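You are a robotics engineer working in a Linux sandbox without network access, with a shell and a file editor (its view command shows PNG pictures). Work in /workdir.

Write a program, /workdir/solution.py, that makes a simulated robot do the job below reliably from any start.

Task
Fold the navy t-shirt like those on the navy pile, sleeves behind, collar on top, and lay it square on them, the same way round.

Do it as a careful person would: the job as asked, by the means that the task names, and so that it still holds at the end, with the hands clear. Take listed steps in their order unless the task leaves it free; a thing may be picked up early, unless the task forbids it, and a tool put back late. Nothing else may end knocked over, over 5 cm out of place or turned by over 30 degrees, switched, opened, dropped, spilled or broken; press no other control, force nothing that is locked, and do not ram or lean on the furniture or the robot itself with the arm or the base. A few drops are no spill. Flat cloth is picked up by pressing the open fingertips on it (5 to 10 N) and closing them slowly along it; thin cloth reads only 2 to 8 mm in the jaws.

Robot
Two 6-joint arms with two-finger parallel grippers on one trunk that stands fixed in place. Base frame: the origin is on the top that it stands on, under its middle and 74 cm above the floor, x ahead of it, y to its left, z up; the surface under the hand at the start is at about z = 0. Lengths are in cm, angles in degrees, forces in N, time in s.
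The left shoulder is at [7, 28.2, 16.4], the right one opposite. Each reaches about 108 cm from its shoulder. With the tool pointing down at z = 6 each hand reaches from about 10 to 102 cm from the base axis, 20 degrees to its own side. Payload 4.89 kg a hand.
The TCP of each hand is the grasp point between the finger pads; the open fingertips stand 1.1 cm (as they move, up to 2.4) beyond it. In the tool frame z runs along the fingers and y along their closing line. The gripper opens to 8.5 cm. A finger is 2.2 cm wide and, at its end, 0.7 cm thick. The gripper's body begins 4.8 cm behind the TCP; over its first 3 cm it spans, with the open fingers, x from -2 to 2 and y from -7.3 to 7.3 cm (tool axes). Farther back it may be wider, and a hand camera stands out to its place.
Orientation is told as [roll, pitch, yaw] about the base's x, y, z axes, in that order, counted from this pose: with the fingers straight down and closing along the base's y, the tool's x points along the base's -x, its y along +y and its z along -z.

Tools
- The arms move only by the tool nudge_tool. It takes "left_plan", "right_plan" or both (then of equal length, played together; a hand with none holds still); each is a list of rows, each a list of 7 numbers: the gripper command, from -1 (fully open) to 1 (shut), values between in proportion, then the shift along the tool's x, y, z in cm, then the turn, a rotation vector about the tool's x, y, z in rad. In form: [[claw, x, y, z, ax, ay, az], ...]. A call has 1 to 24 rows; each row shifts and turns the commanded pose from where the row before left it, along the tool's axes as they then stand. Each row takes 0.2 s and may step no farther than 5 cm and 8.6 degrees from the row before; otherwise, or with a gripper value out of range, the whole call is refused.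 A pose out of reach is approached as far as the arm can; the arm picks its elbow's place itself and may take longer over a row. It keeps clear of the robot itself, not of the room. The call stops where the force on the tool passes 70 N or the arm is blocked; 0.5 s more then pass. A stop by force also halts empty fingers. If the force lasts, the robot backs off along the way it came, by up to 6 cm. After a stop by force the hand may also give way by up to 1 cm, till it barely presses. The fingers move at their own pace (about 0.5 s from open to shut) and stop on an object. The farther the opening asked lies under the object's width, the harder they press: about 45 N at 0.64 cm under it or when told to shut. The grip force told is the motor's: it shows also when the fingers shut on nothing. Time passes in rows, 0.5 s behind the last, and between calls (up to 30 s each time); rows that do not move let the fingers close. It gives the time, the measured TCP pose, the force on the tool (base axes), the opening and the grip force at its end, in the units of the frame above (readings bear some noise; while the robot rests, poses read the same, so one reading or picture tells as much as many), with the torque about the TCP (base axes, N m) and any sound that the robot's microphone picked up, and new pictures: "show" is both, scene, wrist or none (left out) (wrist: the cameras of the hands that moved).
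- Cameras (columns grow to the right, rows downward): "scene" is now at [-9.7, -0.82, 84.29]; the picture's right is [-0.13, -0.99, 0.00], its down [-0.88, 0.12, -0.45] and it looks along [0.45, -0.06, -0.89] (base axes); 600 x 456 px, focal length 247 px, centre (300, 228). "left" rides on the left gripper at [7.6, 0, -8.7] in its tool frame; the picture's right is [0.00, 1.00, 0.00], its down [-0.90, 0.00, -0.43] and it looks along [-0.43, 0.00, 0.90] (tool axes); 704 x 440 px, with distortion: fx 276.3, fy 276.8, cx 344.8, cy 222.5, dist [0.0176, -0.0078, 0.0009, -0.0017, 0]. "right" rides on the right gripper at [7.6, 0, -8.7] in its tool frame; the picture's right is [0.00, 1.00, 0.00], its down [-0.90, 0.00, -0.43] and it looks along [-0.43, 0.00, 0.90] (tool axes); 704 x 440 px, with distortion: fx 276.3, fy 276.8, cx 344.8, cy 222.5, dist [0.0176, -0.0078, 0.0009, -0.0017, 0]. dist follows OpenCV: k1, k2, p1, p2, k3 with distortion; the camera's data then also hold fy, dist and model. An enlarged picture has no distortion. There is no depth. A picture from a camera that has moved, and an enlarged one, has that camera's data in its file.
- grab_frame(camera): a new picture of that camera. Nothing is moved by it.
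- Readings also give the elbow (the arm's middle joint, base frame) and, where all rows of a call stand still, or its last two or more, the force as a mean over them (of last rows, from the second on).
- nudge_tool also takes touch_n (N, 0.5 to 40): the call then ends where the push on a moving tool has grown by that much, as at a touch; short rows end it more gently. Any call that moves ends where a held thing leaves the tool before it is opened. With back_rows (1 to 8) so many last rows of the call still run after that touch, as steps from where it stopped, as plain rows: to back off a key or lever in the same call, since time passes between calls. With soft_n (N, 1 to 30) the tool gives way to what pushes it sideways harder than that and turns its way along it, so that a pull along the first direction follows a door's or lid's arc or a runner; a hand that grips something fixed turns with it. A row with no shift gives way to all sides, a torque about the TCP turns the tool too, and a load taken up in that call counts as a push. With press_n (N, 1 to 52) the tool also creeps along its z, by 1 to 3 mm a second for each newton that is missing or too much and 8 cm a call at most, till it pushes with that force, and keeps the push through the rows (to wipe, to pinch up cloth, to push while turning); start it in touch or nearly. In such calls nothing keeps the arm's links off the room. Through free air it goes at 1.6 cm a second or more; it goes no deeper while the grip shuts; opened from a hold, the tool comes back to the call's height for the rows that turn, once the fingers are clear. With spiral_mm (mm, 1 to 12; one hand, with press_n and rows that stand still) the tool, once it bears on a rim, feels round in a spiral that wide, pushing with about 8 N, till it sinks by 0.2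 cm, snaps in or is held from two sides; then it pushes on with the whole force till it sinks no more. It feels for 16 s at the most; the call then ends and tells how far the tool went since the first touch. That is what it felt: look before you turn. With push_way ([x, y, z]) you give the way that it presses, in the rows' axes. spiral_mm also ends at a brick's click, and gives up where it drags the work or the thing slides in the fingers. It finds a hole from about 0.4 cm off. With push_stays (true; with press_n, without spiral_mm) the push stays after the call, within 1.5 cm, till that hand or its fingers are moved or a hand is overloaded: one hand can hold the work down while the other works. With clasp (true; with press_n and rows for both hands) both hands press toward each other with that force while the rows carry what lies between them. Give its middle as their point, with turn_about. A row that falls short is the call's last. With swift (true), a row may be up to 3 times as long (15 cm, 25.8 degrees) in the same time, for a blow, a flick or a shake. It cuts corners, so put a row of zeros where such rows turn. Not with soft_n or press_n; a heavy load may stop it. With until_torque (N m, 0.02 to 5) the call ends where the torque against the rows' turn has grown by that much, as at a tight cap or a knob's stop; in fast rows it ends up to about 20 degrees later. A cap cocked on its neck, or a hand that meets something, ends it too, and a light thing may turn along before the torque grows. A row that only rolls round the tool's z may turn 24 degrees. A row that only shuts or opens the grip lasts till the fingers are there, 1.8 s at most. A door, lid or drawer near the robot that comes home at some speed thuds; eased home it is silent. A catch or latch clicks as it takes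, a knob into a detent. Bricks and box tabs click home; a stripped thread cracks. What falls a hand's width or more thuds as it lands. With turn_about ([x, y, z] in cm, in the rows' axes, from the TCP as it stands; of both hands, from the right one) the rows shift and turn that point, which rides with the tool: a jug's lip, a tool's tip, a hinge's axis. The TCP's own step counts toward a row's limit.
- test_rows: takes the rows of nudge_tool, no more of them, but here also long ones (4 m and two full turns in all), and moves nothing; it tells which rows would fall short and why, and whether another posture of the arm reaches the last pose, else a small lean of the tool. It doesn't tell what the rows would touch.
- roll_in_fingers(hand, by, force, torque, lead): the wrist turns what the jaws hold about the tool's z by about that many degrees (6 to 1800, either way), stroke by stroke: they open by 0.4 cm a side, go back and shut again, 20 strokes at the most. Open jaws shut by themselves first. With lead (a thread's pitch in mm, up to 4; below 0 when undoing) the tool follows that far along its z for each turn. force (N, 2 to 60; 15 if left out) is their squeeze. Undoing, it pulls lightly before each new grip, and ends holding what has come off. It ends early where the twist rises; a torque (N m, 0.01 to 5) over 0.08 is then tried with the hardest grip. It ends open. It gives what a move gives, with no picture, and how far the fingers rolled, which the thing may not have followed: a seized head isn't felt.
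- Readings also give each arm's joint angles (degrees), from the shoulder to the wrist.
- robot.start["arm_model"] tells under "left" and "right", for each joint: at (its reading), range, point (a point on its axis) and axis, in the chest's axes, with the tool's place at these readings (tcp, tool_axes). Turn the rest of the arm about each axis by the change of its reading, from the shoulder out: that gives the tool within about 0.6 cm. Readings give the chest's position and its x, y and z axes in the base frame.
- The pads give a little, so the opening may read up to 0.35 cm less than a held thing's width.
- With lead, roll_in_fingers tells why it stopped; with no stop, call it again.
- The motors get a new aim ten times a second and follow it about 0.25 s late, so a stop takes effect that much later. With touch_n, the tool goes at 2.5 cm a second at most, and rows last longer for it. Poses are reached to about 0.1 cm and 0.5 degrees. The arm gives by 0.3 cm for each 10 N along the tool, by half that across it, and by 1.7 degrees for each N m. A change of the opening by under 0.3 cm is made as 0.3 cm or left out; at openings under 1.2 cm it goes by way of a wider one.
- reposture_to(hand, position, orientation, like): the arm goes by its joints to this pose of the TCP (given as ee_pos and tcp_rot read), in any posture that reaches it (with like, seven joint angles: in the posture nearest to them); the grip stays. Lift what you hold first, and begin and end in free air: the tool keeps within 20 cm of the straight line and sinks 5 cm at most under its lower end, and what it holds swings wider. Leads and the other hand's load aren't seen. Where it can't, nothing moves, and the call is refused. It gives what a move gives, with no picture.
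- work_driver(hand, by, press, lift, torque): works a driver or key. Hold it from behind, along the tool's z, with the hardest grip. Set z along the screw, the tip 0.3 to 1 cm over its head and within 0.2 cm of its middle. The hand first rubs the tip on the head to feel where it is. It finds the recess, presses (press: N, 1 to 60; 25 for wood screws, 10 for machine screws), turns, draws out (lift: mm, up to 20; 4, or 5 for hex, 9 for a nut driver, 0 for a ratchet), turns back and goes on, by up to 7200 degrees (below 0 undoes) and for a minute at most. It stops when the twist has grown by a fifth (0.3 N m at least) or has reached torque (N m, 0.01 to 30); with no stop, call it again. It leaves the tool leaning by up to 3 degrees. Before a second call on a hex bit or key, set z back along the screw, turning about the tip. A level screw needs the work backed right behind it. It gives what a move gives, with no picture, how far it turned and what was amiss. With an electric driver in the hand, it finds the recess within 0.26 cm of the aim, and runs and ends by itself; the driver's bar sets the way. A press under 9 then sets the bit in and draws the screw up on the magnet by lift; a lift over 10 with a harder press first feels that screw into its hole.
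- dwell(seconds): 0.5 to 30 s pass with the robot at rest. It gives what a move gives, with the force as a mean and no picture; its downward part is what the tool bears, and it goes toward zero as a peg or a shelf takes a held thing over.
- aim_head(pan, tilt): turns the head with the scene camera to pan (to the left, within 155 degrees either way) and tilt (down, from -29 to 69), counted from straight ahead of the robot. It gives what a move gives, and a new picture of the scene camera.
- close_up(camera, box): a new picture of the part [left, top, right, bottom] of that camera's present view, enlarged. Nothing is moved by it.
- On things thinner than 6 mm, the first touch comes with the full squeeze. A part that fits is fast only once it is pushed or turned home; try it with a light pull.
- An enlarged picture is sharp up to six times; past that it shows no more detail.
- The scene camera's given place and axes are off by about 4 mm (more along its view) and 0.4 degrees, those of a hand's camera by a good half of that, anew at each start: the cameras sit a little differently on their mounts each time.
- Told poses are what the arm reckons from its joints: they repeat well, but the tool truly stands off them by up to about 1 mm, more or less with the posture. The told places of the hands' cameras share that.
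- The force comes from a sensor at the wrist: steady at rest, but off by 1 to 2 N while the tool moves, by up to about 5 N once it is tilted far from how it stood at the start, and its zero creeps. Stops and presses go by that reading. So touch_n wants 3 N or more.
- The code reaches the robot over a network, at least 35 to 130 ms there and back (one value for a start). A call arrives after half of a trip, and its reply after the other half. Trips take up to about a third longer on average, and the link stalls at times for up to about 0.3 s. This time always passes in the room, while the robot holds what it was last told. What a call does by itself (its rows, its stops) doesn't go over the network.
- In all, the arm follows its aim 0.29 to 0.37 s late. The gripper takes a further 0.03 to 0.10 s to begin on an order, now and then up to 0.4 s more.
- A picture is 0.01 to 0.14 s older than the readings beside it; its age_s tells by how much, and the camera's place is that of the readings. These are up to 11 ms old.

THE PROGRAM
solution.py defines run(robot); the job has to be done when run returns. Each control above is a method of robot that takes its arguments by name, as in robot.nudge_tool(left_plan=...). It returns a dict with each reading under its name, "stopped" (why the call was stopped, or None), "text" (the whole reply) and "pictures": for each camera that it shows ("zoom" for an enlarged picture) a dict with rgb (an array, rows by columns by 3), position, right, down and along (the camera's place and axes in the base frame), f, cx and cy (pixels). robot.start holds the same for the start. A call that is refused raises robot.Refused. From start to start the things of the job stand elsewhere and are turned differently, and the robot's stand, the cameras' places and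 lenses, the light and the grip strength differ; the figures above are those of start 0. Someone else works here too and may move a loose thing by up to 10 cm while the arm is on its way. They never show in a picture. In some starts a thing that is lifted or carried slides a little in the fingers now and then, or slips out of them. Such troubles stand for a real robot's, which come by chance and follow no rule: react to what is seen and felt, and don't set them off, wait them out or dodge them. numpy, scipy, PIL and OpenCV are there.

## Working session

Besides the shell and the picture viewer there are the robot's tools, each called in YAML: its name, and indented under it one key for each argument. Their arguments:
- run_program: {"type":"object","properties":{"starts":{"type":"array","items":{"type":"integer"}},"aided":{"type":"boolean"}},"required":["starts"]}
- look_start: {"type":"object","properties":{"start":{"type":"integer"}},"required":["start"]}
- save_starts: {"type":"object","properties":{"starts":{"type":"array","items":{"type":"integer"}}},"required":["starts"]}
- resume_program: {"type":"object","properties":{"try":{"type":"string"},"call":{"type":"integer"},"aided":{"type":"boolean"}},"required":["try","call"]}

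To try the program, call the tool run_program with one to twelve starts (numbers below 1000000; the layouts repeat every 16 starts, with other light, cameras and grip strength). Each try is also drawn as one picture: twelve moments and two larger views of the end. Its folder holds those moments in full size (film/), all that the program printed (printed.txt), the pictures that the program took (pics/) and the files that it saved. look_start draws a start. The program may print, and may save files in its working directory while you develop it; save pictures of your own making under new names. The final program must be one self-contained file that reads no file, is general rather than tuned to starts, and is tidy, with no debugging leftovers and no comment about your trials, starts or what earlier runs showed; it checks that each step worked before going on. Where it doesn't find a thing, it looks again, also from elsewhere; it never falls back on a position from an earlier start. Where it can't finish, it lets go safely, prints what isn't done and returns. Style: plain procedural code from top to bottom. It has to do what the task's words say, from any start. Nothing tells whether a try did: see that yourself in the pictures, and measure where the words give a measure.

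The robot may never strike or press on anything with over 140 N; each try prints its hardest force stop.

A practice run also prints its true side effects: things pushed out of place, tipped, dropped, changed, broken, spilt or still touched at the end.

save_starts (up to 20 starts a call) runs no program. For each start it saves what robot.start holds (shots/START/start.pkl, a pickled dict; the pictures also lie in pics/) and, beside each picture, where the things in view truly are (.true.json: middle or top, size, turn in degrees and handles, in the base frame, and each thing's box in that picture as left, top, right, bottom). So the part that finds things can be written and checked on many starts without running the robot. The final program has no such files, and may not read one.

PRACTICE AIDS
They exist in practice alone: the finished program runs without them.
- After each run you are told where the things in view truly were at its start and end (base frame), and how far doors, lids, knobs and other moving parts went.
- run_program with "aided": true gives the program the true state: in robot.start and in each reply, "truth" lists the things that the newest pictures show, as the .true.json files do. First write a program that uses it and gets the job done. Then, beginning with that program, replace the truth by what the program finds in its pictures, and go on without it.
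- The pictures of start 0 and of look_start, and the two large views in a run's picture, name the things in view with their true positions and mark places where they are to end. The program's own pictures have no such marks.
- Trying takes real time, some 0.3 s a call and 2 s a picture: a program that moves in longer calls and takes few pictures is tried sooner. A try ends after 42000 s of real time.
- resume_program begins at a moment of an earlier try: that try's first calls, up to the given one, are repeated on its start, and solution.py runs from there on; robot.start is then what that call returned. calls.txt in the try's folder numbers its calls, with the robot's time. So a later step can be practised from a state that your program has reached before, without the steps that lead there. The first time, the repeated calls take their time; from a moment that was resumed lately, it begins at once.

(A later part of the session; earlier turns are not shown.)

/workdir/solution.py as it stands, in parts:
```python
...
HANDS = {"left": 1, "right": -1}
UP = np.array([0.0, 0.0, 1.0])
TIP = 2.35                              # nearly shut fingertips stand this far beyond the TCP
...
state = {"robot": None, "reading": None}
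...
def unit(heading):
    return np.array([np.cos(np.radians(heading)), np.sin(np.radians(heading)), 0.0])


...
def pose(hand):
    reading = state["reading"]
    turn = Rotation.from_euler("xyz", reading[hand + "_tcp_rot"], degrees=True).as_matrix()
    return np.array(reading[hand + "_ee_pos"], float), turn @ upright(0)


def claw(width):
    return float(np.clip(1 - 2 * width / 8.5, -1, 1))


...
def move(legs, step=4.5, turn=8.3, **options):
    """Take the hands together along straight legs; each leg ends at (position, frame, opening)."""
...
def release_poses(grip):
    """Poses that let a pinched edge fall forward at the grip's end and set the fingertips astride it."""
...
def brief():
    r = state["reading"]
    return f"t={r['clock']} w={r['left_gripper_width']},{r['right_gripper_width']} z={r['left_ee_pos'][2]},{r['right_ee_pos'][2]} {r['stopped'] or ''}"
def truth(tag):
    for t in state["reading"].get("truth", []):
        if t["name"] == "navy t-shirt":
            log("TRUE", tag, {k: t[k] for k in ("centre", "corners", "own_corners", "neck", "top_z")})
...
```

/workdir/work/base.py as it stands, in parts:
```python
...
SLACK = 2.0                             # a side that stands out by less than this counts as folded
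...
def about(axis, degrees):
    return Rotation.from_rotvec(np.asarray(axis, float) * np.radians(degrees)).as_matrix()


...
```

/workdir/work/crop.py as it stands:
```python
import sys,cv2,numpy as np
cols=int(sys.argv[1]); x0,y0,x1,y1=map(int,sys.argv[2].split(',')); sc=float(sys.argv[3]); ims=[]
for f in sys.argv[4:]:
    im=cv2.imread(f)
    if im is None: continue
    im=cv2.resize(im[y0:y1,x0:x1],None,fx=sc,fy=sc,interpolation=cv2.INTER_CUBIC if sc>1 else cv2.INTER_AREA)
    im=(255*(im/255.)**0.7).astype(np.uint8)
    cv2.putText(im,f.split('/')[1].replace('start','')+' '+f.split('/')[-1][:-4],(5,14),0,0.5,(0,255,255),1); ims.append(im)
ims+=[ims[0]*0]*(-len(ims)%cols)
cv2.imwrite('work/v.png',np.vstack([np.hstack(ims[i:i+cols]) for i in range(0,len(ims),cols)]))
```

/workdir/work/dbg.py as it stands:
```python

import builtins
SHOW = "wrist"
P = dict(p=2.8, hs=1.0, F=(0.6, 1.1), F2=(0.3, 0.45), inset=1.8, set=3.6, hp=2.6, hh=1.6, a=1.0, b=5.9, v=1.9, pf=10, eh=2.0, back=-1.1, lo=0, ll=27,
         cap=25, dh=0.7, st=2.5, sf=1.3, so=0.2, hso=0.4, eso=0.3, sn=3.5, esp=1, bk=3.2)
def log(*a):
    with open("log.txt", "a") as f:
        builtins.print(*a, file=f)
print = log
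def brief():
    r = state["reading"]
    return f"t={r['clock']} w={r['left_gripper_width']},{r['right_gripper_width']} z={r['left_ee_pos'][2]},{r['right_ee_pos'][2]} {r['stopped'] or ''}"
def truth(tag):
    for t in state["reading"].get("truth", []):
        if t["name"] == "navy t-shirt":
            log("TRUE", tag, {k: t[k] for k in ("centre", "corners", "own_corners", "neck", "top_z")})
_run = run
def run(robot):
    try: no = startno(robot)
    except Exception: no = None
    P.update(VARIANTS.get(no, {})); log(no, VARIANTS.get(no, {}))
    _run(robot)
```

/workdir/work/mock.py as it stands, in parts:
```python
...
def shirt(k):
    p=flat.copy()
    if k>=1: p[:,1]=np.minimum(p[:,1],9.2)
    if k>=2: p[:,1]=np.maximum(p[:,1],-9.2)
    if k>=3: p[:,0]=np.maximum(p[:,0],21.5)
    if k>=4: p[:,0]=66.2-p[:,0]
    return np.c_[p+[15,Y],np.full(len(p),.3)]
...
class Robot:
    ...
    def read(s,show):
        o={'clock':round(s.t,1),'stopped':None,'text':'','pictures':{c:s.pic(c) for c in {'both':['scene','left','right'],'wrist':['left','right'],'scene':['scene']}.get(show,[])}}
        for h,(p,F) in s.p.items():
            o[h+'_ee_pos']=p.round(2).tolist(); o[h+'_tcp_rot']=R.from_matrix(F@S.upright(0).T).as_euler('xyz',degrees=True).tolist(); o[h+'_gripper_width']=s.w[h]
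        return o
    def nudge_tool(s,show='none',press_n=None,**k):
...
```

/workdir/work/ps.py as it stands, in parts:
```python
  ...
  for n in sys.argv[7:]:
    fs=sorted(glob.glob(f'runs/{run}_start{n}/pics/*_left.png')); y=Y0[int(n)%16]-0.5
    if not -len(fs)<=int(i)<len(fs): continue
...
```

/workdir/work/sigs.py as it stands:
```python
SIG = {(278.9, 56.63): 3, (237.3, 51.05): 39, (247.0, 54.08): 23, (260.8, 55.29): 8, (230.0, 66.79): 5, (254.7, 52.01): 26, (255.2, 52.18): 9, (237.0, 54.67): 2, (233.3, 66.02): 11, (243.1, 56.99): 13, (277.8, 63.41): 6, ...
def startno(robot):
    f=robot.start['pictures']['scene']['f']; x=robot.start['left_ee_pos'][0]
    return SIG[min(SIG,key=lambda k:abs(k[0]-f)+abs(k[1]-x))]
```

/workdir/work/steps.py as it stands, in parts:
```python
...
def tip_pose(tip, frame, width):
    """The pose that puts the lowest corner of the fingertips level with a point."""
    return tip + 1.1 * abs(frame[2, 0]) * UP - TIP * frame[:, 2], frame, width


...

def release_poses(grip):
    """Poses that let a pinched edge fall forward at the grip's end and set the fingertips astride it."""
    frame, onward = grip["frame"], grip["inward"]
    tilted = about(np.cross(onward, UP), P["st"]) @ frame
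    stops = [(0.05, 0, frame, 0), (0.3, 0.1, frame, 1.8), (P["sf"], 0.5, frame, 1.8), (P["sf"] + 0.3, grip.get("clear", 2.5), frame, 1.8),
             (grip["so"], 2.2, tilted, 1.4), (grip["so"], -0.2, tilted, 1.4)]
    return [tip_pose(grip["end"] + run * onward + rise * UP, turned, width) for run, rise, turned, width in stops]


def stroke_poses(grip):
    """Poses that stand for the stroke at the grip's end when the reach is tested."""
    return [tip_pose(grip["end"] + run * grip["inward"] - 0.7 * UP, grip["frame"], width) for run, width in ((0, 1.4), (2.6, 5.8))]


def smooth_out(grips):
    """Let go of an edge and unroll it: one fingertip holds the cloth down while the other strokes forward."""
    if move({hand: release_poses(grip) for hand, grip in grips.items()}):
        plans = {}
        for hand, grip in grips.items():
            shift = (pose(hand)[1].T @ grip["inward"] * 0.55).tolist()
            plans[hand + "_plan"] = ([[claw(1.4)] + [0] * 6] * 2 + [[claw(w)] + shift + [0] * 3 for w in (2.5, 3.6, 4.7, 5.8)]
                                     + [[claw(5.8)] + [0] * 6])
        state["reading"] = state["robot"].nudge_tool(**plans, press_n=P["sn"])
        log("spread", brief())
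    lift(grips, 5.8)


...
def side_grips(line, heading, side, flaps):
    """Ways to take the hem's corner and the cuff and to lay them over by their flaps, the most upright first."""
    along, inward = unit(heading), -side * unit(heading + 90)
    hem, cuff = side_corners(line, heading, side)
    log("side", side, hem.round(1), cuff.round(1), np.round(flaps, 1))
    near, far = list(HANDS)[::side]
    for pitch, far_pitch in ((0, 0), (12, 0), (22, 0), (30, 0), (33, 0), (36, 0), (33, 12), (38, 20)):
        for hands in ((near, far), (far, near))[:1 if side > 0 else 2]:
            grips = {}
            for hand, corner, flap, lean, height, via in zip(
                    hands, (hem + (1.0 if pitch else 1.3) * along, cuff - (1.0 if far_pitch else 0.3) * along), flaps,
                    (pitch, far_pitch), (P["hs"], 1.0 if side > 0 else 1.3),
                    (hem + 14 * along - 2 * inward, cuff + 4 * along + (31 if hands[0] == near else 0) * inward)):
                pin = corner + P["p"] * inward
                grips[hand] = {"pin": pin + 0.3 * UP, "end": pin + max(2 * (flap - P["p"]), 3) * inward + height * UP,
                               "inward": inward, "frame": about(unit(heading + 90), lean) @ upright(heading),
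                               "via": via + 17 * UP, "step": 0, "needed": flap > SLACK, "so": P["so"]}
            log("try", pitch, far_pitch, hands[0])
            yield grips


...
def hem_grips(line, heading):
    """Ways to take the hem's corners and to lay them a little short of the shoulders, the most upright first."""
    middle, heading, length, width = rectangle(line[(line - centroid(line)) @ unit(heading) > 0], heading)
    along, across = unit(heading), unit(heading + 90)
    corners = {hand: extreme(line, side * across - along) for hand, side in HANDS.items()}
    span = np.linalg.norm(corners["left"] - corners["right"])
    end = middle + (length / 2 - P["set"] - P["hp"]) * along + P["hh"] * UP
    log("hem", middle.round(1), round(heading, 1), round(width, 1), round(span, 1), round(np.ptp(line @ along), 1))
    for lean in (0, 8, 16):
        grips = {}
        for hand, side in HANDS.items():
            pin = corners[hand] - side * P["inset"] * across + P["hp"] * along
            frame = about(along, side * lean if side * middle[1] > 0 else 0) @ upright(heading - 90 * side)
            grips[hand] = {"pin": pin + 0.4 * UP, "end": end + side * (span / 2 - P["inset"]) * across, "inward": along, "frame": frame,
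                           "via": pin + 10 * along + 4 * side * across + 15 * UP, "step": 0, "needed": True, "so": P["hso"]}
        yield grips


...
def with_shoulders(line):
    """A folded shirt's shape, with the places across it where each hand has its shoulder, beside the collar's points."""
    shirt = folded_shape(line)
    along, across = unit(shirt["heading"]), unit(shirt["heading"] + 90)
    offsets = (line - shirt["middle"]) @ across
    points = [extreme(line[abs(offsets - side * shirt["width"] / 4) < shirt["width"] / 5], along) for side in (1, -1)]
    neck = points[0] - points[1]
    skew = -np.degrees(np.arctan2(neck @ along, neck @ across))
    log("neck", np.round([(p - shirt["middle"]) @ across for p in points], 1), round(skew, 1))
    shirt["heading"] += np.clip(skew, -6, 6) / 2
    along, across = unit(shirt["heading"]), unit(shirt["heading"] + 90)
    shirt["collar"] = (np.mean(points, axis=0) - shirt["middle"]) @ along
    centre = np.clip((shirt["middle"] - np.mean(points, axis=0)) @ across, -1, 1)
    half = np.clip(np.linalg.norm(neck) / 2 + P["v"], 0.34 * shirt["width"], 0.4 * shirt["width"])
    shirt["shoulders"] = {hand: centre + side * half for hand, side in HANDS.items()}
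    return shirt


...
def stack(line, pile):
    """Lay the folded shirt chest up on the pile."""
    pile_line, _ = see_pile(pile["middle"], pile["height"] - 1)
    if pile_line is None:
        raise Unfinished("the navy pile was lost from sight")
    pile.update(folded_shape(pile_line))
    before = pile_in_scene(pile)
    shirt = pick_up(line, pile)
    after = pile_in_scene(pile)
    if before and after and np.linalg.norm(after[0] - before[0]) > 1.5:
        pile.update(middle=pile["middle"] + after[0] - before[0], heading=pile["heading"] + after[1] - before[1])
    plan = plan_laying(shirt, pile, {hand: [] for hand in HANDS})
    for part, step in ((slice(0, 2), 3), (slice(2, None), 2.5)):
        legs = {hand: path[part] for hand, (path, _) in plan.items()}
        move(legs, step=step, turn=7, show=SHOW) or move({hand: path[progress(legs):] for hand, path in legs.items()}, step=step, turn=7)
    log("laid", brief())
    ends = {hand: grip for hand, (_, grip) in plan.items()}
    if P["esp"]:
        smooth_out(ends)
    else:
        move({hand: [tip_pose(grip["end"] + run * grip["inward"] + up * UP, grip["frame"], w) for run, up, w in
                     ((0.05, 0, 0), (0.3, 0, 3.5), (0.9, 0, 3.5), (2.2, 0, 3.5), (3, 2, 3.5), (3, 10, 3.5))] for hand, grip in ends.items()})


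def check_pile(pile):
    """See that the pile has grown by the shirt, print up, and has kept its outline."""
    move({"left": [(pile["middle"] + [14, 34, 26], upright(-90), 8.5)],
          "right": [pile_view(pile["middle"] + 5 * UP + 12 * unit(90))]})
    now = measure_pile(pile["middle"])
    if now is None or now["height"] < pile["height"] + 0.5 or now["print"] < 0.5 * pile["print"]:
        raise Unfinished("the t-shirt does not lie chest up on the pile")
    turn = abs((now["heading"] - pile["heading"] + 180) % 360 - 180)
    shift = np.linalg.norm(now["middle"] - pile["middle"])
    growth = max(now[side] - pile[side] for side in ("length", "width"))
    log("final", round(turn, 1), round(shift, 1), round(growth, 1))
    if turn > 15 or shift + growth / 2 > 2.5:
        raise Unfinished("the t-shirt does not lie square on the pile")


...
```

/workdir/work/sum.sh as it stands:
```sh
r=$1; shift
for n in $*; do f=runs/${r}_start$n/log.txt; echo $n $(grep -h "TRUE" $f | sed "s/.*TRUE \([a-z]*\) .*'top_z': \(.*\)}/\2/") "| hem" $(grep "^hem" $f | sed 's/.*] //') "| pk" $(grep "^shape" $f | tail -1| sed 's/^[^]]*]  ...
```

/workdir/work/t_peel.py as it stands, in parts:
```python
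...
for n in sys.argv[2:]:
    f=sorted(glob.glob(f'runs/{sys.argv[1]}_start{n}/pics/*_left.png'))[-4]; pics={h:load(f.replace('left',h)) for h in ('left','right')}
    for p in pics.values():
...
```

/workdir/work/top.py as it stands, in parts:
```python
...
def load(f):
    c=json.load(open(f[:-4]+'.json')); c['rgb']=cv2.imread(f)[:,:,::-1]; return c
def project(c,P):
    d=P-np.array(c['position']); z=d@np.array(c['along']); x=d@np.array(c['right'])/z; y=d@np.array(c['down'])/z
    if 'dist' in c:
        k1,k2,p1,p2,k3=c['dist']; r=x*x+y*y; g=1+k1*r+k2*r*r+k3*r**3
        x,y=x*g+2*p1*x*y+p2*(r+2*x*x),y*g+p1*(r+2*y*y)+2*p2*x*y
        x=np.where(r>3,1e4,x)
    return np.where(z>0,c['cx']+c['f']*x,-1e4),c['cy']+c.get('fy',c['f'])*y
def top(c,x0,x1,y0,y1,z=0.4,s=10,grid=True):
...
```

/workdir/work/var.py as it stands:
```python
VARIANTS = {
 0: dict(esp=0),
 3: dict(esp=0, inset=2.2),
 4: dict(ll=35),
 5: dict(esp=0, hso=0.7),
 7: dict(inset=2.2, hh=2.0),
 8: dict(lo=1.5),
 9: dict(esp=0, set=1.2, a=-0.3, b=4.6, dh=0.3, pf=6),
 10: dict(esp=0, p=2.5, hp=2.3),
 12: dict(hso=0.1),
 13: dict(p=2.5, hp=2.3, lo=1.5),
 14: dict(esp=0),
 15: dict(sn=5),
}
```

View /workdir/work/v.png

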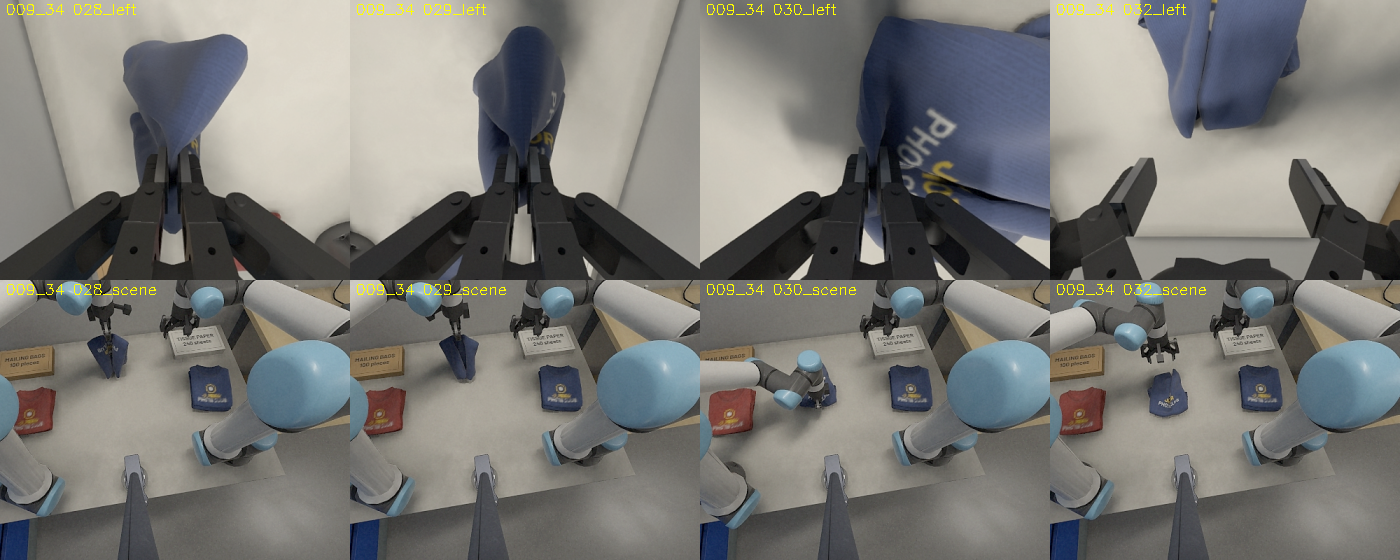

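```bash
cd /workdir && cat work/top.py && cat > work/pg.py <<'EOF'
"pg.py run cols starts: the packet before the pick-up with the fingertips as they stood at hover"
import sys,glob,json,re; sys.path.insert(0,'work')
from top import *
run,cols=sys.argv[1:3]; cols=int(cols); ims=[]
for n in sys.argv[3:]:
    d=f'runs/{run}_start{n}'
    sc=sorted(glob.glob(d+'/pics/*_scene.png')); sc=[s for s in sc if int(s.split('/')[-1][:3])>30]
    if not sc: continue
    k=int(sc[0].split('/')[-1][:3])
    L=sorted(glob.glob(d+'/pics/*_left.png'))
    before=[f for f in L if int(f.split('/')[-1][:3])<k][-1]; hov=[f for f in L if int(f.split('/')[-1][:3])>k][0]
    tips=[]
    for cam in ('left','right'):
        j=json.load(open(hov.replace('_left.png','_'+cam+'.json')))
        R=np.array([j['right'],j['down'],j['along']]).T@np.linalg.inv(np.array([[0,1,0],[-.9,0,-.436],[-.436,0,.9]]).T)
        p=np.array(j['position'])-R@np.array([7.6,0,-8.7]); tips.append((p+2.35*R[:,2],R))
    c=(tips[0][0]+tips[1][0])/2; s=14; x0,x1,y0,y1=c[0]-6,c[0]+10,c[1]-12.5,c[1]+12.5
    im=top(load(before),x0,x1,y0,y1,1.0,s,False).astype(np.float32)
    g=cv2.cvtColor(im,cv2.COLOR_BGR2GRAY); m=np.median(g[20:120,100:250]); im=np.clip((im/m*0.45)**1.5*400,0,255).astype(np.uint8)
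    w=float(sys.argv[0] and __import__('os').environ.get('W',4.9))
    for t,R in tips:
        for sg in (1,-1):
            P=[t+sg*(w/2+a)*R[:,1]+b*R[:,0] for a,b in ((0,1.1),(.7,1.1),(.7,-1.1),(0,-1.1))]
            cv2.polylines(im,[np.array([[(y1-p[1])*s,(x1-p[0])*s] for p in P],np.int32)],True,(0,255,255),1)
    lg=open(d+'/log.txt').read(); ws=re.findall(r'pinch t=\S+ w=(\S+)',lg)
    cv2.putText(im,f'{n} '+' '.join(ws[3:]),(5,im.shape[0]-8),0,.5,(0,0,255),2); ims.append(cv2.resize(im,(350,224)))
ims+=[ims[0]*0]*(-len(ims)%cols)
cv2.imwrite('work/v.png',np.vstack([np.hstack(ims[i:i+cols]) for i in range(0,len(ims),cols)]))
EOF
python3 work/pg.py 016 4 0 3 4 8 15 7 10 12 13 14; sh work/sum.sh 014 0 1 2 4 6 8 11 12
```

```text
import sys,json,cv2,numpy as np
def load(f):
    c=json.load(open(f[:-4]+'.json')); c['rgb']=cv2.imread(f)[:,:,::-1]; return c
def project(c,P):
    d=P-np.array(c['position']); z=d@np.array(c['along']); x=d@np.array(c['right'])/z; y=d@np.array(c['down'])/z
    if 'dist' in c:
        k1,k2,p1,p2,k3=c['dist']; r=x*x+y*y; g=1+k1*r+k2*r*r+k3*r**3
        x,y=x*g+2*p1*x*y+p2*(r+2*x*x),y*g+p1*(r+2*y*y)+2*p2*x*y
        x=np.where(r>3,1e4,x)
    return np.where(z>0,c['cx']+c['f']*x,-1e4),c['cy']+c.get('fy',c['f'])*y
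def top(c,x0,x1,y0,y1,z=0.4,s=10,grid=True):
    X,Y=np.meshgrid(x1-np.arange(int((x1-x0)*s))/s,y1-np.arange(int((y1-y0)*s))/s,indexing='ij')
    u,v=project(c,np.dstack([X,Y,np.full_like(X,z)]))
    im=cv2.remap(np.ascontiguousarray(c['rgb'][:,:,::-1]),(u-.5).astype('f4'),(v-.5).astype('f4'),cv2.INTER_LINEAR)
    im=(255*(im/255.)**0.7).astype(np.uint8)
    if grid:
        for x in range(int(np.ceil(x0/5))*5,int(x1)+1,5):
            cv2.putText(im,str(x),(0,int((x1-x)*s)+4),0,.4,(0,0,255),1)
            for y in range(int(np.ceil(y0/5))*5,int(y1)+1,5):
                cv2.circle(im,(int((y1-y)*s),int((x1-x)*s)),1,(0,255,255),-1)
        for y in range(int(np.ceil(y0/5))*5,int(y1)+1,5): cv2.putText(im,str(y),(int((y1-y)*s)-8,12),0,.4,(0,0,255),1)
    return im
if __name__=='__main__':
    x0,x1,y0,y1,z,s=map(float,sys.argv[1].split(',')); cols=int(sys.argv[2])
    ims=[]
    for f in sys.argv[3:]:
        im=top(load(f),x0,x1,y0,y1,z,s); cv2.putText(im,f.split('/')[1][:3]+' '+f.split('/')[-1][:-4],(25,im.shape[0]-8),0,.5,(0,255,0),2); ims.append(im)
    ims+=[ims[0]*0]*(-len(ims)%cols)
    cv2.imwrite('work/v.png',np.vstack([np.hstack(ims[i:i+cols]) for i in range(0,len(ims),cols)]))
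0 2.2 3.7 3.6 10.4 | hem -1.2 18.9 17.3 44.9 | pk -180.0 23.9 19.6 0.889 | w=0.64,0.6 w=0.64,0.48 w=0.6,0.48 | beh 0.0 0.0 | wr 3.2 0
1 2.6 3.7 3.7 10.4 | hem -4.3 18.4 18.3 44.7 | pk -177.5 23.5 19.9 0.905 | w=0.75,0.68 w=0.68,0.68 w=0.68,0.68 | beh 0.0 0.0 | wr 0.0 0
2 2.6 3.9 4.0 10.3 | hem 0.9 18.9 19.8 44.7 | pk -175.0 23.4 21.8 0.876 | w=0.72,0.72 w=0.68,0.68 w=0.65,0.48 | beh 0.0 0.0 | wr 2.6 0
4 2.3 4.1 4.2 10.0 | hem 0.0 18.4 17.8 44.6 | pk 177.7 23.6 19.2 0.903 | w=0.92,0.65 w=0.84,0.59 w=0.84,0.49 | beh 0.0 0.0 | wr 2.6 0
6 2.1 3.4 3.4 12.4 | hem 0.0 18.5 18.1 44.6 | pk 179.2 23.5 19.4 0.912 | w=0.75,0.75 w=0.68,0.72 w=0.56,0.75 | beh 0.2 0.0 | wr 0.0 0
8 2.0 3.6 3.6 10.3 | hem 0.0 18.6 17.7 44.3 | pk -176.4 23.4 20.5 0.873 | w=0.43,0.72 w=0.43,0.72 w=0.4,0.72 | beh 0.3 0.0 | wr 1.5 0
11 2.2 3.5 3.5 10.2 | hem 0.0 18.4 18.5 45.0 | pk -180.0 24.0 20.0 0.914 | w=0.8,0.72 w=0.76,0.64 w=0.76,0.64 | beh 0.0 0.0 | wr 0.0 0
12 2.5 3.9 4.1 10.3 | hem -3.6 18.7 18.7 45.3 | pk -178.9 23.5 20.1 0.908 | w=0.8,0.72 w=0.77,0.67 w=0.72,0.72 | beh 0.0 0.0 | wr 2.4 0
```

View /workdir/work/v.png

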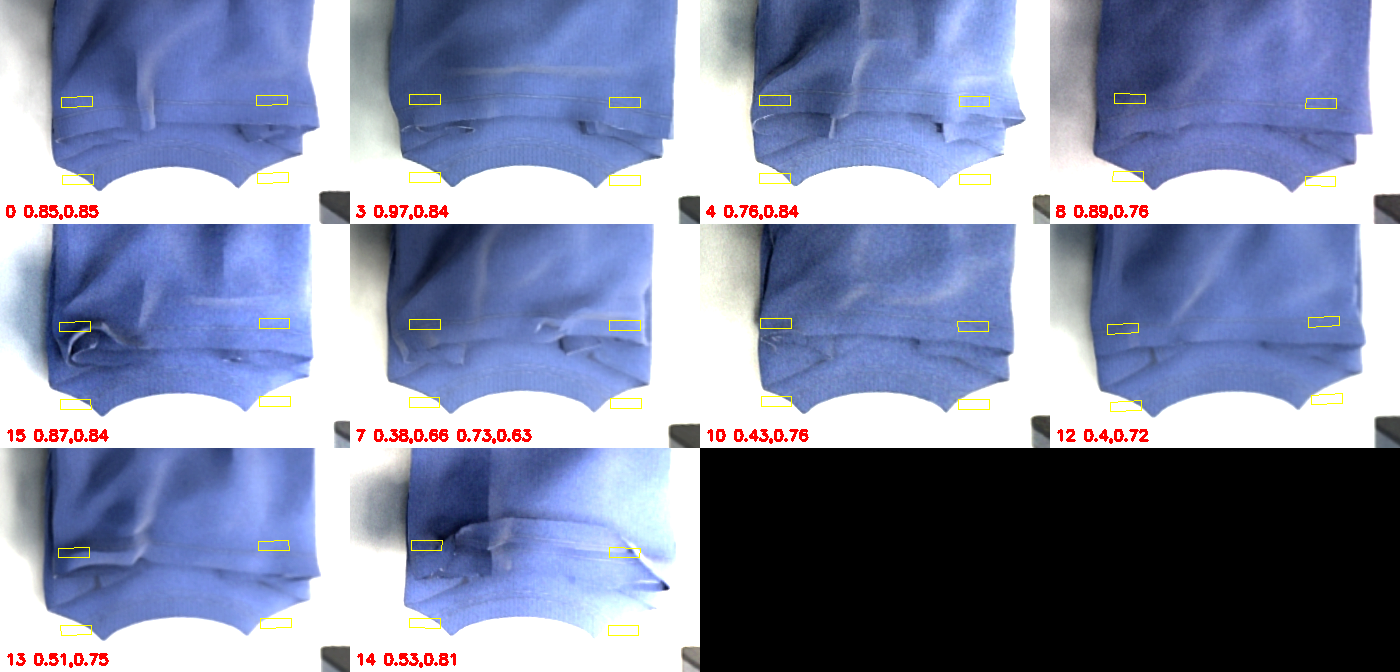

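```bash
cd /workdir && for r in 016_start0 016_start4 016_start9 016_start5 014_start0; do echo $r $(ls -l --time-style=+%H:%M runs/$r/pics/*_left.png | awk '{print substr($7,length($7)-11,3) "@" $6}'); done; cat runs/016_start0/calls.txt | cut -c1-110 | tail -32; nproc; uptime
```

```text
016_start0 000@00:00 005@00:00 007@00:00 017@00:00 019@00:00 029@00:00 031@00:00 041@00:00 049@00:00 053@00:00 057@00:00 058@00:00 062@00:00 063@00:00
016_start4 000@00:00 004@00:00 008@00:00 018@00:00 020@00:00 030@00:00 032@00:00 042@00:00 050@00:00 054@00:00 058@00:00 059@00:00 062@00:00 063@00:00
016_start9 000@00:00 004@00:00 011@00:00 020@00:00 023@00:00 032@00:00 036@00:00 045@00:00
016_start5 000@00:00 005@00:00 007@00:00 017@00:00 021@00:00 031@00:00 033@00:00 043@00:00
014_start0 000@00:00 005@00:00 007@00:00 017@00:00 019@00:00 029@00:00 031@00:00 041@00:00 049@00:00 053@00:00 057@00:00 058@00:00 068@00:00
24 48.1 s nudge_tool
25 49.2 s nudge_tool
26 51.3 s nudge_tool
27 55.0 s nudge_tool
28 57.5 s nudge_tool
29 59.7 s nudge_tool
30 61.0 s nudge_tool
31 62.9 s nudge_tool
32 65.3 s nudge_tool
33 67.0 s nudge_tool
34 70.7 s nudge_tool
35 71.9 s nudge_tool
36 72.9 s nudge_tool
37 74.1 s nudge_tool
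38 77.1 s nudge_tool
39 77.3 s grab_frame
40 77.5 s test_rows
41 81.3 s nudge_tool
42 82.3 s nudge_tool
43 84.8 s nudge_tool
44 87.0 s nudge_tool
45 89.3 s nudge_tool
46 89.5 s grab_frame
47 89.7 s test_rows
48 94.2 s nudge_tool
49 97.8 s nudge_tool
50 100.0 s nudge_tool
51 102.8 s nudge_tool
52 103.7 s nudge_tool
53 105.0 s nudge_tool
54 106.6 s nudge_tool
55 107.9 s nudge_tool
2
 09:03:30 up  6:02,  0 users,  load average: 0.00, 0.00, 0.00
```

```bash
cd /workdir && tail -n 18 runs/016_start8/calls.txt; cat work/mk.sh; cat work/x1.py; cat > work/x2.py <<'EOF'

def run(robot):
    state["robot"], state["reading"] = robot, robot.start
    ends = {}
    for hand, side in HANDS.items():
        p, r = pose(hand)
        ends[hand] = {"end": p + TIP * r[:, 2] - 1.1 * abs(r[2, 0]) * UP, "frame": r, "inward": unit(-13.4), "so": P["eso"], "clear": 9}
    poses = {hand: release_poses(grip) for hand, grip in ends.items()}
    for a, b in ((0, 3), (3, 4), (4, 6)):
        if a == 3:
            move({hand: [(path[3][0] - 5.5 * UP, path[3][1], path[3][2])] for hand, path in poses.items()}, show="wrist")
        move({hand: path[a:b] for hand, path in poses.items()}, show="both" if a == 3 else "wrist")
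        log(a, brief())
    plans = {}
    for hand, grip in ends.items():
        shift = (pose(hand)[1].T @ grip["inward"] * 0.55).tolist()
        plans[hand + "_plan"] = ([[claw(1.4)] + [0] * 6] * 2 + [[claw(w)] + shift + [0] * 3 for w in (2.5, 3.6, 4.7, 5.8)] + [[claw(5.8)] + [0] * 6])
    state["reading"] = robot.nudge_tool(**plans, press_n=P["sn"], show="wrist")
    move({hand: [(pose(hand)[0] + 10 * UP, pose(hand)[1], 5.8)] for hand in HANDS}, show="both")
    truth("end")
EOF
sh work/mk.sh work/x2.py; tail -n 3 solution.py
```

```text
44 75.3 s test_rows
45 78.8 s nudge_tool
46 80.6 s nudge_tool
47 83.1 s nudge_tool
48 85.2 s nudge_tool
49 87.5 s nudge_tool
50 87.5 s grab_frame
51 87.8 s test_rows
52 92.3 s nudge_tool
53 95.9 s nudge_tool
54 98.2 s nudge_tool
55 100.2 s nudge_tool
56 101.5 s nudge_tool
57 104.4 s nudge_tool
58 105.2 s nudge_tool
59 106.6 s nudge_tool
60 108.1 s nudge_tool
61 109.5 s nudge_tool
cd /workdir; cat work/base.py work/steps.py work/sigs.py work/var.py work/dbg.py $1 > solution.py; python3 -c "import ast;ast.parse(open('solution.py').read())"

def run(robot):
    state["robot"], state["reading"] = robot, robot.start
    log(brief())
    move({h: [(pose(h)[0] + r * UP, pose(h)[1], w) for r, w in ((0.01, 0), (0.1, 3.5), (0.2, 4.5), (0.3, 4.5))] for h in HANDS}, show="wrist")
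    move({h: [(pose(h)[0] + 3 * UP, pose(h)[1], 4.5)] for h in HANDS}, show="wrist")
    move({h: [(pose(h)[0] + 4 * UP, pose(h)[1], 4.5)] for h in HANDS}, show="both")
    state["reading"] = robot.nudge_tool(**plans, press_n=P["sn"], show="wrist")
    move({hand: [(pose(hand)[0] + 10 * UP, pose(hand)[1], 5.8)] for hand in HANDS}, show="both")
    truth("end")
```

resume_program:
  try: "016_start8"
  call: 53
  aided: true

```text
start 8: the program ran to its end; ended at 104 s after 6 calls; force stops 0; side effects: none; picture: runs/017_start8/film.png
truly, at the start (base frame, cm): navy t-shirt middle [38.1, 12.0, 0.2], its own corners (two of the hem, then the upper outer ends) [[15.0, -4.7, 0.2], [15.0, 28.6, 0.2], [49.6, 37.2, 0.3], [49.6, -13.2, 0.3]], the middle of its top edge [58.4, 12.0, 0.2], 100% lying open; mailing bags pack middle [62.5, 55.0, 1.8], turned -90.0 degrees; folded red t-shirt middle [36.5, 50.8, 3.1], turned -89.0 degrees; tissue paper pack middle [62.5, -31.0, 1.8], turned -90.0 degrees; folded red t-shirt middle [36.9, 50.1, 1.0], turned -91.0 degrees; folded navy t-shirt middle [23.5, -22.7, 5.2], turned -104.0 degrees; folded navy t-shirt middle [23.3, -23.3, 3.1], turned -103.0 degrees
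truly, at the end (base frame, cm): navy t-shirt middle [28.1, -23.2, 7.3], its own corners (two of the hem, then the upper outer ends) [[38.3, -21.6, 3.9], [36.3, -29.0, 4.6], [30.6, -19.5, 7.5], [31.5, -28.1, 7.0]], the middle of its top edge [28.5, -23.4, 8.3], 25% lying open; folded navy t-shirt middle [23.5, -22.7, 5.2], turned -104.0 degrees; folded navy t-shirt middle [23.3, -23.3, 3.1], turned -103.0 degrees; folded navy t-shirt middle [23.7, -23.8, 1.0], turned -105.0 degrees; tissue paper pack middle [62.5, -31.0, 1.8], turned -90.0 degrees
```

```bash
cd /workdir; cat runs/017_start8/log.txt | cut -c1-150; python3 work/crop.py 6 170,130,530,420 0.7 $(ls runs/017_start8/pics/*_left.png | tail -n 6) $(ls runs/017_start8/pics/*_right.png | tail -n 6)
```

```text
0 t=97.2 w=1.84,1.8 z=10.1,10.23 
3 t=99.2 w=1.84,1.76 z=18.91,18.89 
4 t=100.5 w=1.15,1.15 z=10.16,10.13 
TRUE end {'centre': [28.1, -23.2, 7.3], 'corners': [[21.4, -11.7, 7.7], [17.4, -30.3, 8.5], [35.0, -33.9, 3.0], [38.7, -16.8, 2.2]], 'own_corners': [[
```

View /workdir/work/v.png

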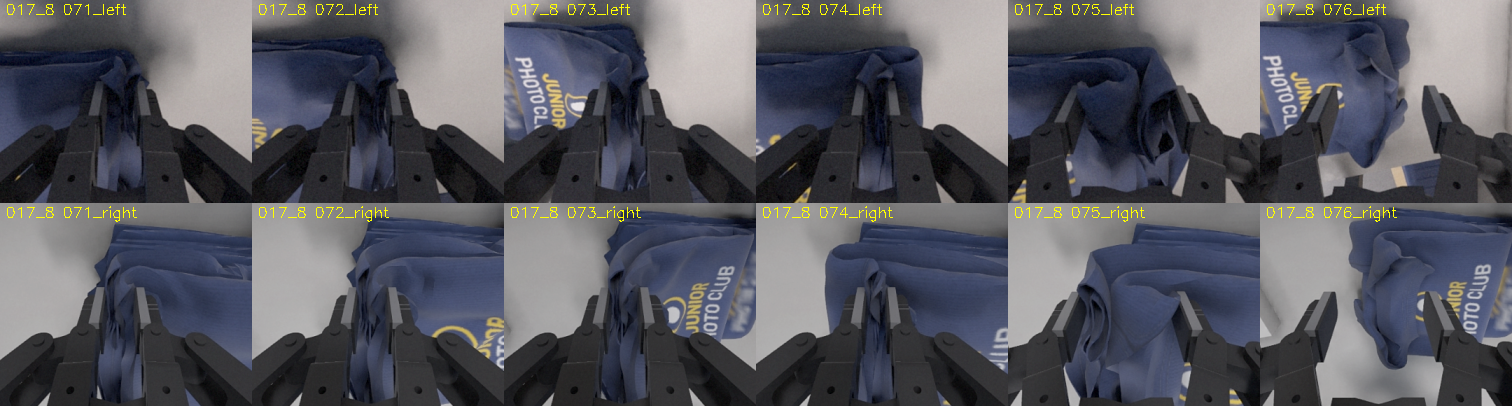

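```bash
cd /workdir && cat > work/x2.py <<'EOF'

def run(robot):
    state["robot"], state["reading"] = robot, robot.start
    ends = {}
    for hand, side in HANDS.items():
        p, r = pose(hand)
        ends[hand] = {"end": p + TIP * r[:, 2] - 1.1 * abs(r[2, 0]) * UP, "frame": r, "inward": unit(-13.4)}
    def at(stops, **k):
        move({hand: [tip_pose(g["end"] + run * g["inward"] + up * UP, g["frame"], w) for run, up, w in (stops[hand] if isinstance(stops, dict) else stops)] for hand, g in ends.items()}, **k)
        log(brief())
    at([(0.05, 0, 0), (0.7, 0, 2.2), (1.4, 0.1, 3.6), (1.4, 0.1, 3.6)], show="wrist")
    at({"left": [(2.3, 0.4, 3.6)], "right": [(3.3, 0.4, 3.6)]}, show="wrist")
    at({"left": [(2.5, 8, 3.6)], "right": [(3.5, 8, 3.6)]}, show="wrist")
    at([(0.3, 3, 1.4), (0.3, -0.2, 1.4)], show="wrist")
    plans = {}
    for hand, grip in ends.items():
        shift = (pose(hand)[1].T @ grip["inward"] * 0.55).tolist()
        plans[hand + "_plan"] = ([[claw(1.4)] + [0] * 6] * 2 + [[claw(w)] + shift + [0] * 3 for w in (2.5, 3.6, 4.7, 5.8)] + [[claw(5.8)] + [0] * 6])
    state["reading"] = robot.nudge_tool(**plans, press_n=P["sn"], show="wrist")
    move({hand: [(pose(hand)[0] + 10 * UP, pose(hand)[1], 5.8)] for hand in HANDS}, show="both")
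    truth("end")
EOF
sh work/mk.sh work/x2.py
```

```text
(no output)
```

resume_program:
  try: "016_start8"
  call: 53

```text
start 8: the program ran to its end; ended at 104 s after 6 calls; force stops 0; side effects: none; picture: runs/018_start8/film.png
truly, at the start (base frame, cm): navy t-shirt middle [38.1, 12.0, 0.2], its own corners (two of the hem, then the upper outer ends) [[15.0, -4.7, 0.2], [15.0, 28.6, 0.2], [49.6, 37.2, 0.3], [49.6, -13.2, 0.3]], the middle of its top edge [58.4, 12.0, 0.2], 100% lying open; mailing bags pack middle [62.5, 55.0, 1.8], turned -90.0 degrees; folded red t-shirt middle [36.5, 50.8, 3.1], turned -89.0 degrees; tissue paper pack middle [62.5, -31.0, 1.8], turned -90.0 degrees; folded red t-shirt middle [36.9, 50.1, 1.0], turned -91.0 degrees; folded navy t-shirt middle [23.5, -22.7, 5.2], turned -104.0 degrees; folded navy t-shirt middle [23.3, -23.3, 3.1], turned -103.0 degrees
truly, at the end (base frame, cm): navy t-shirt middle [23.9, -22.5, 7.8], its own corners (two of the hem, then the upper outer ends) [[33.7, -19.9, 7.2], [31.3, -28.1, 7.2], [25.2, -18.6, 8.9], [26.0, -26.7, 7.0]], the middle of its top edge [34.0, -24.5, 6.5], 25% lying open; folded navy t-shirt middle [23.5, -22.7, 5.2], turned -104.0 degrees; folded navy t-shirt middle [23.3, -23.3, 3.1], turned -103.0 degrees; folded navy t-shirt middle [23.7, -23.8, 1.0], turned -105.0 degrees; tissue paper pack middle [62.5, -31.0, 1.8], turned -90.0 degrees
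```

```bash
cd /workdir; cat runs/018_start8/log.txt | cut -c1-150; python3 work/crop.py 6 170,130,530,420 0.7 $(ls runs/018_start8/pics/*_left.png | tail -n 6) $(ls runs/018_start8/pics/*_right.png | tail -n 6)
```

```text
t=97.4 w=3.67,3.55 z=9.76,9.83 
t=98.3 w=3.67,3.55 z=10.33,10.3 
t=99.3 w=3.64,3.55 z=17.96,17.95 
t=100.6 w=1.36,1.36 z=9.66,9.73 
```

View /workdir/work/v.png

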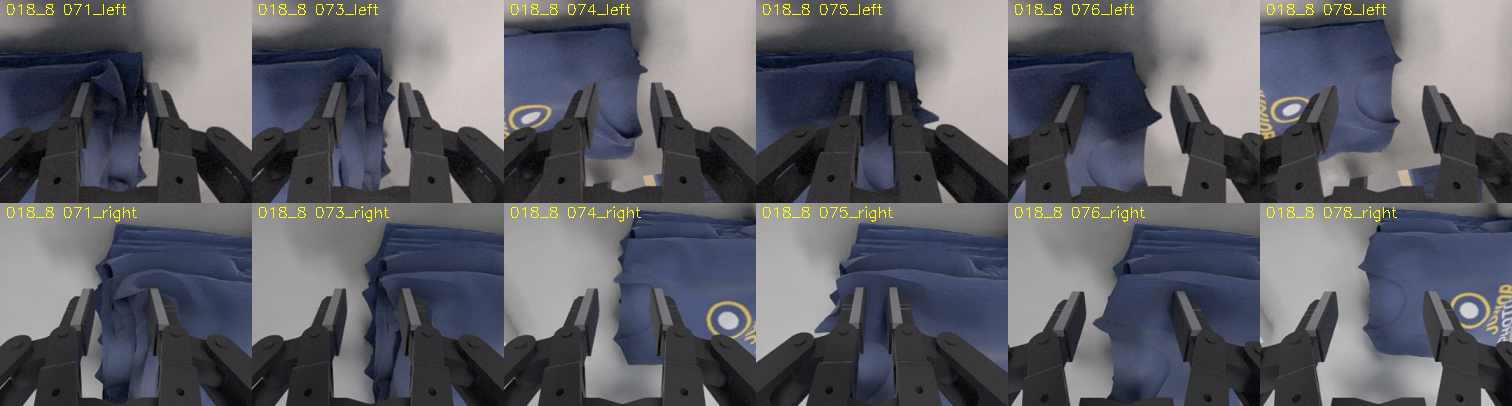

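```bash
cd /workdir && cp work/steps.py work/steps_016.py && python3 - <<'EOF'
s=open('work/steps.py').read()
old=s[s.index('def release_poses(grip):'):s.index('def stroke_poses(grip):')]
new='''def release_poses(grip):
    """Poses that let a pinched edge fall forward at the grip's end and set the fingertips astride it."""
    frame, onward, wide = grip["frame"], grip["inward"], grip["wide"]
    tilted = about(np.cross(onward, UP), P["st"]) @ frame
    stops = [(0.05, 0, frame, 0), (0.3 * wide - 0.3, 0, frame, 0.6 * wide), (wide / 2 - 0.4, 0.1, frame, wide),
             (wide / 2 - 0.35, 0.1, frame, wide), (wide / 2 + grip["push"], 0.4, frame, wide),
             (wide / 2 + grip["push"] + 0.3, grip["clear"], frame, wide),
             (grip["so"], 2.2, tilted, 1.4), (grip["so"], -0.2, tilted, 1.4)]
    return [tip_pose(grip["end"] + run * onward + rise * UP, turned, width) for run, rise, turned, width in stops]


'''
s=s.replace(old,new)
s=s.replace('''    if move({hand: release_poses(grip) for hand, grip in grips.items()}):
''','''    move({hand: release_poses(grip)[:6] for hand, grip in grips.items()}, show=SHOW)
    if move({hand: release_poses(grip)[6:] for hand, grip in grips.items()}):
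''')
s=s.replace('''"needed": flap > SLACK, "so": P["so"]}''','''"needed": flap > SLACK, "so": P["so"],
                               "wide": P["sw"], "push": P["sp"], "clear": P["sc"]}''')
s=s.replace('''"needed": True, "so": P["hso"]}''','''"needed": True, "so": P["hso"],
                           "wide": P["hw"], "push": P["hpu"], "clear": P["hc"]}''')
s=s.replace('''"so": P["eso"], "clear": 9}''','''"so": P["eso"],
                  "wide": P["ew"], "push": P["epu"], "clear": 8}''')
old=s[s.index('    if P["esp"]:'):s.index('def check_pile')]
s=s.replace(old,'    smooth_out(ends)\n\n\n')
s=s.replace('''    ends = {hand: grip for hand, (_, grip) in plan.items()}
    smooth_out(ends)''','''    smooth_out({hand: grip for hand, (_, grip) in plan.items()})''')
s=s.replace('0.34 * shirt["width"], 0.4 * shirt["width"])','0.3 * shirt["width"], 0.42 * shirt["width"])')
open('work/steps.py','w').write(s)
d=open('work/dbg.py').read()
d=d.replace('esp=1, bk=3.2)','bk=3.2,\n         sw=1.8, sp=0.4, sc=2.5, hw=2.8, hpu=0.8, hc=5, ew=3.6, epu=1.2)').replace('sf=1.3, ','')
open('work/dbg.py','w').write(d)
EOF
cat > work/var.py <<'EOF'
VARIANTS = {
 0: dict(a=1.7, b=6.6),
 1: dict(a=1.7, b=6.6, sw=2.2, sp=0.9, sc=5),
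 2: dict(a=1.7, b=6.2, set=3.1),
 3: dict(a=1.7, b=6.2, set=3.1, v=1.4, hpu=1.4),
 4: dict(a=1.2, b=6.8, epu=1.8),
 5: dict(a=1.7, b=6.6, v=1.4, sw=2.2, sp=0.9, sc=5),
 7: dict(a=2.2, b=6.6, epu=1.8, hpu=1.4),
 8: dict(a=1.7, b=6.6, set=3.1, epu=0.6),
 9: dict(a=2.2, b=7.0, sw=2.2, sp=1.4, sc=5),
 10: dict(a=1.7, b=6.6, inset=2.4, hpu=1.4),
 12: dict(a=1.5, b=6.2, set=2.7),
 14: dict(a=1.7, b=6.6, hw=3.2, hpu=0.4, hc=7),
}
EOF
sh work/mk.sh && python3 work/mock.py 900 | tail -3
```

```text
height 5.0 print 8.2
Not done: the t-shirt does not lie chest up on the pile
```

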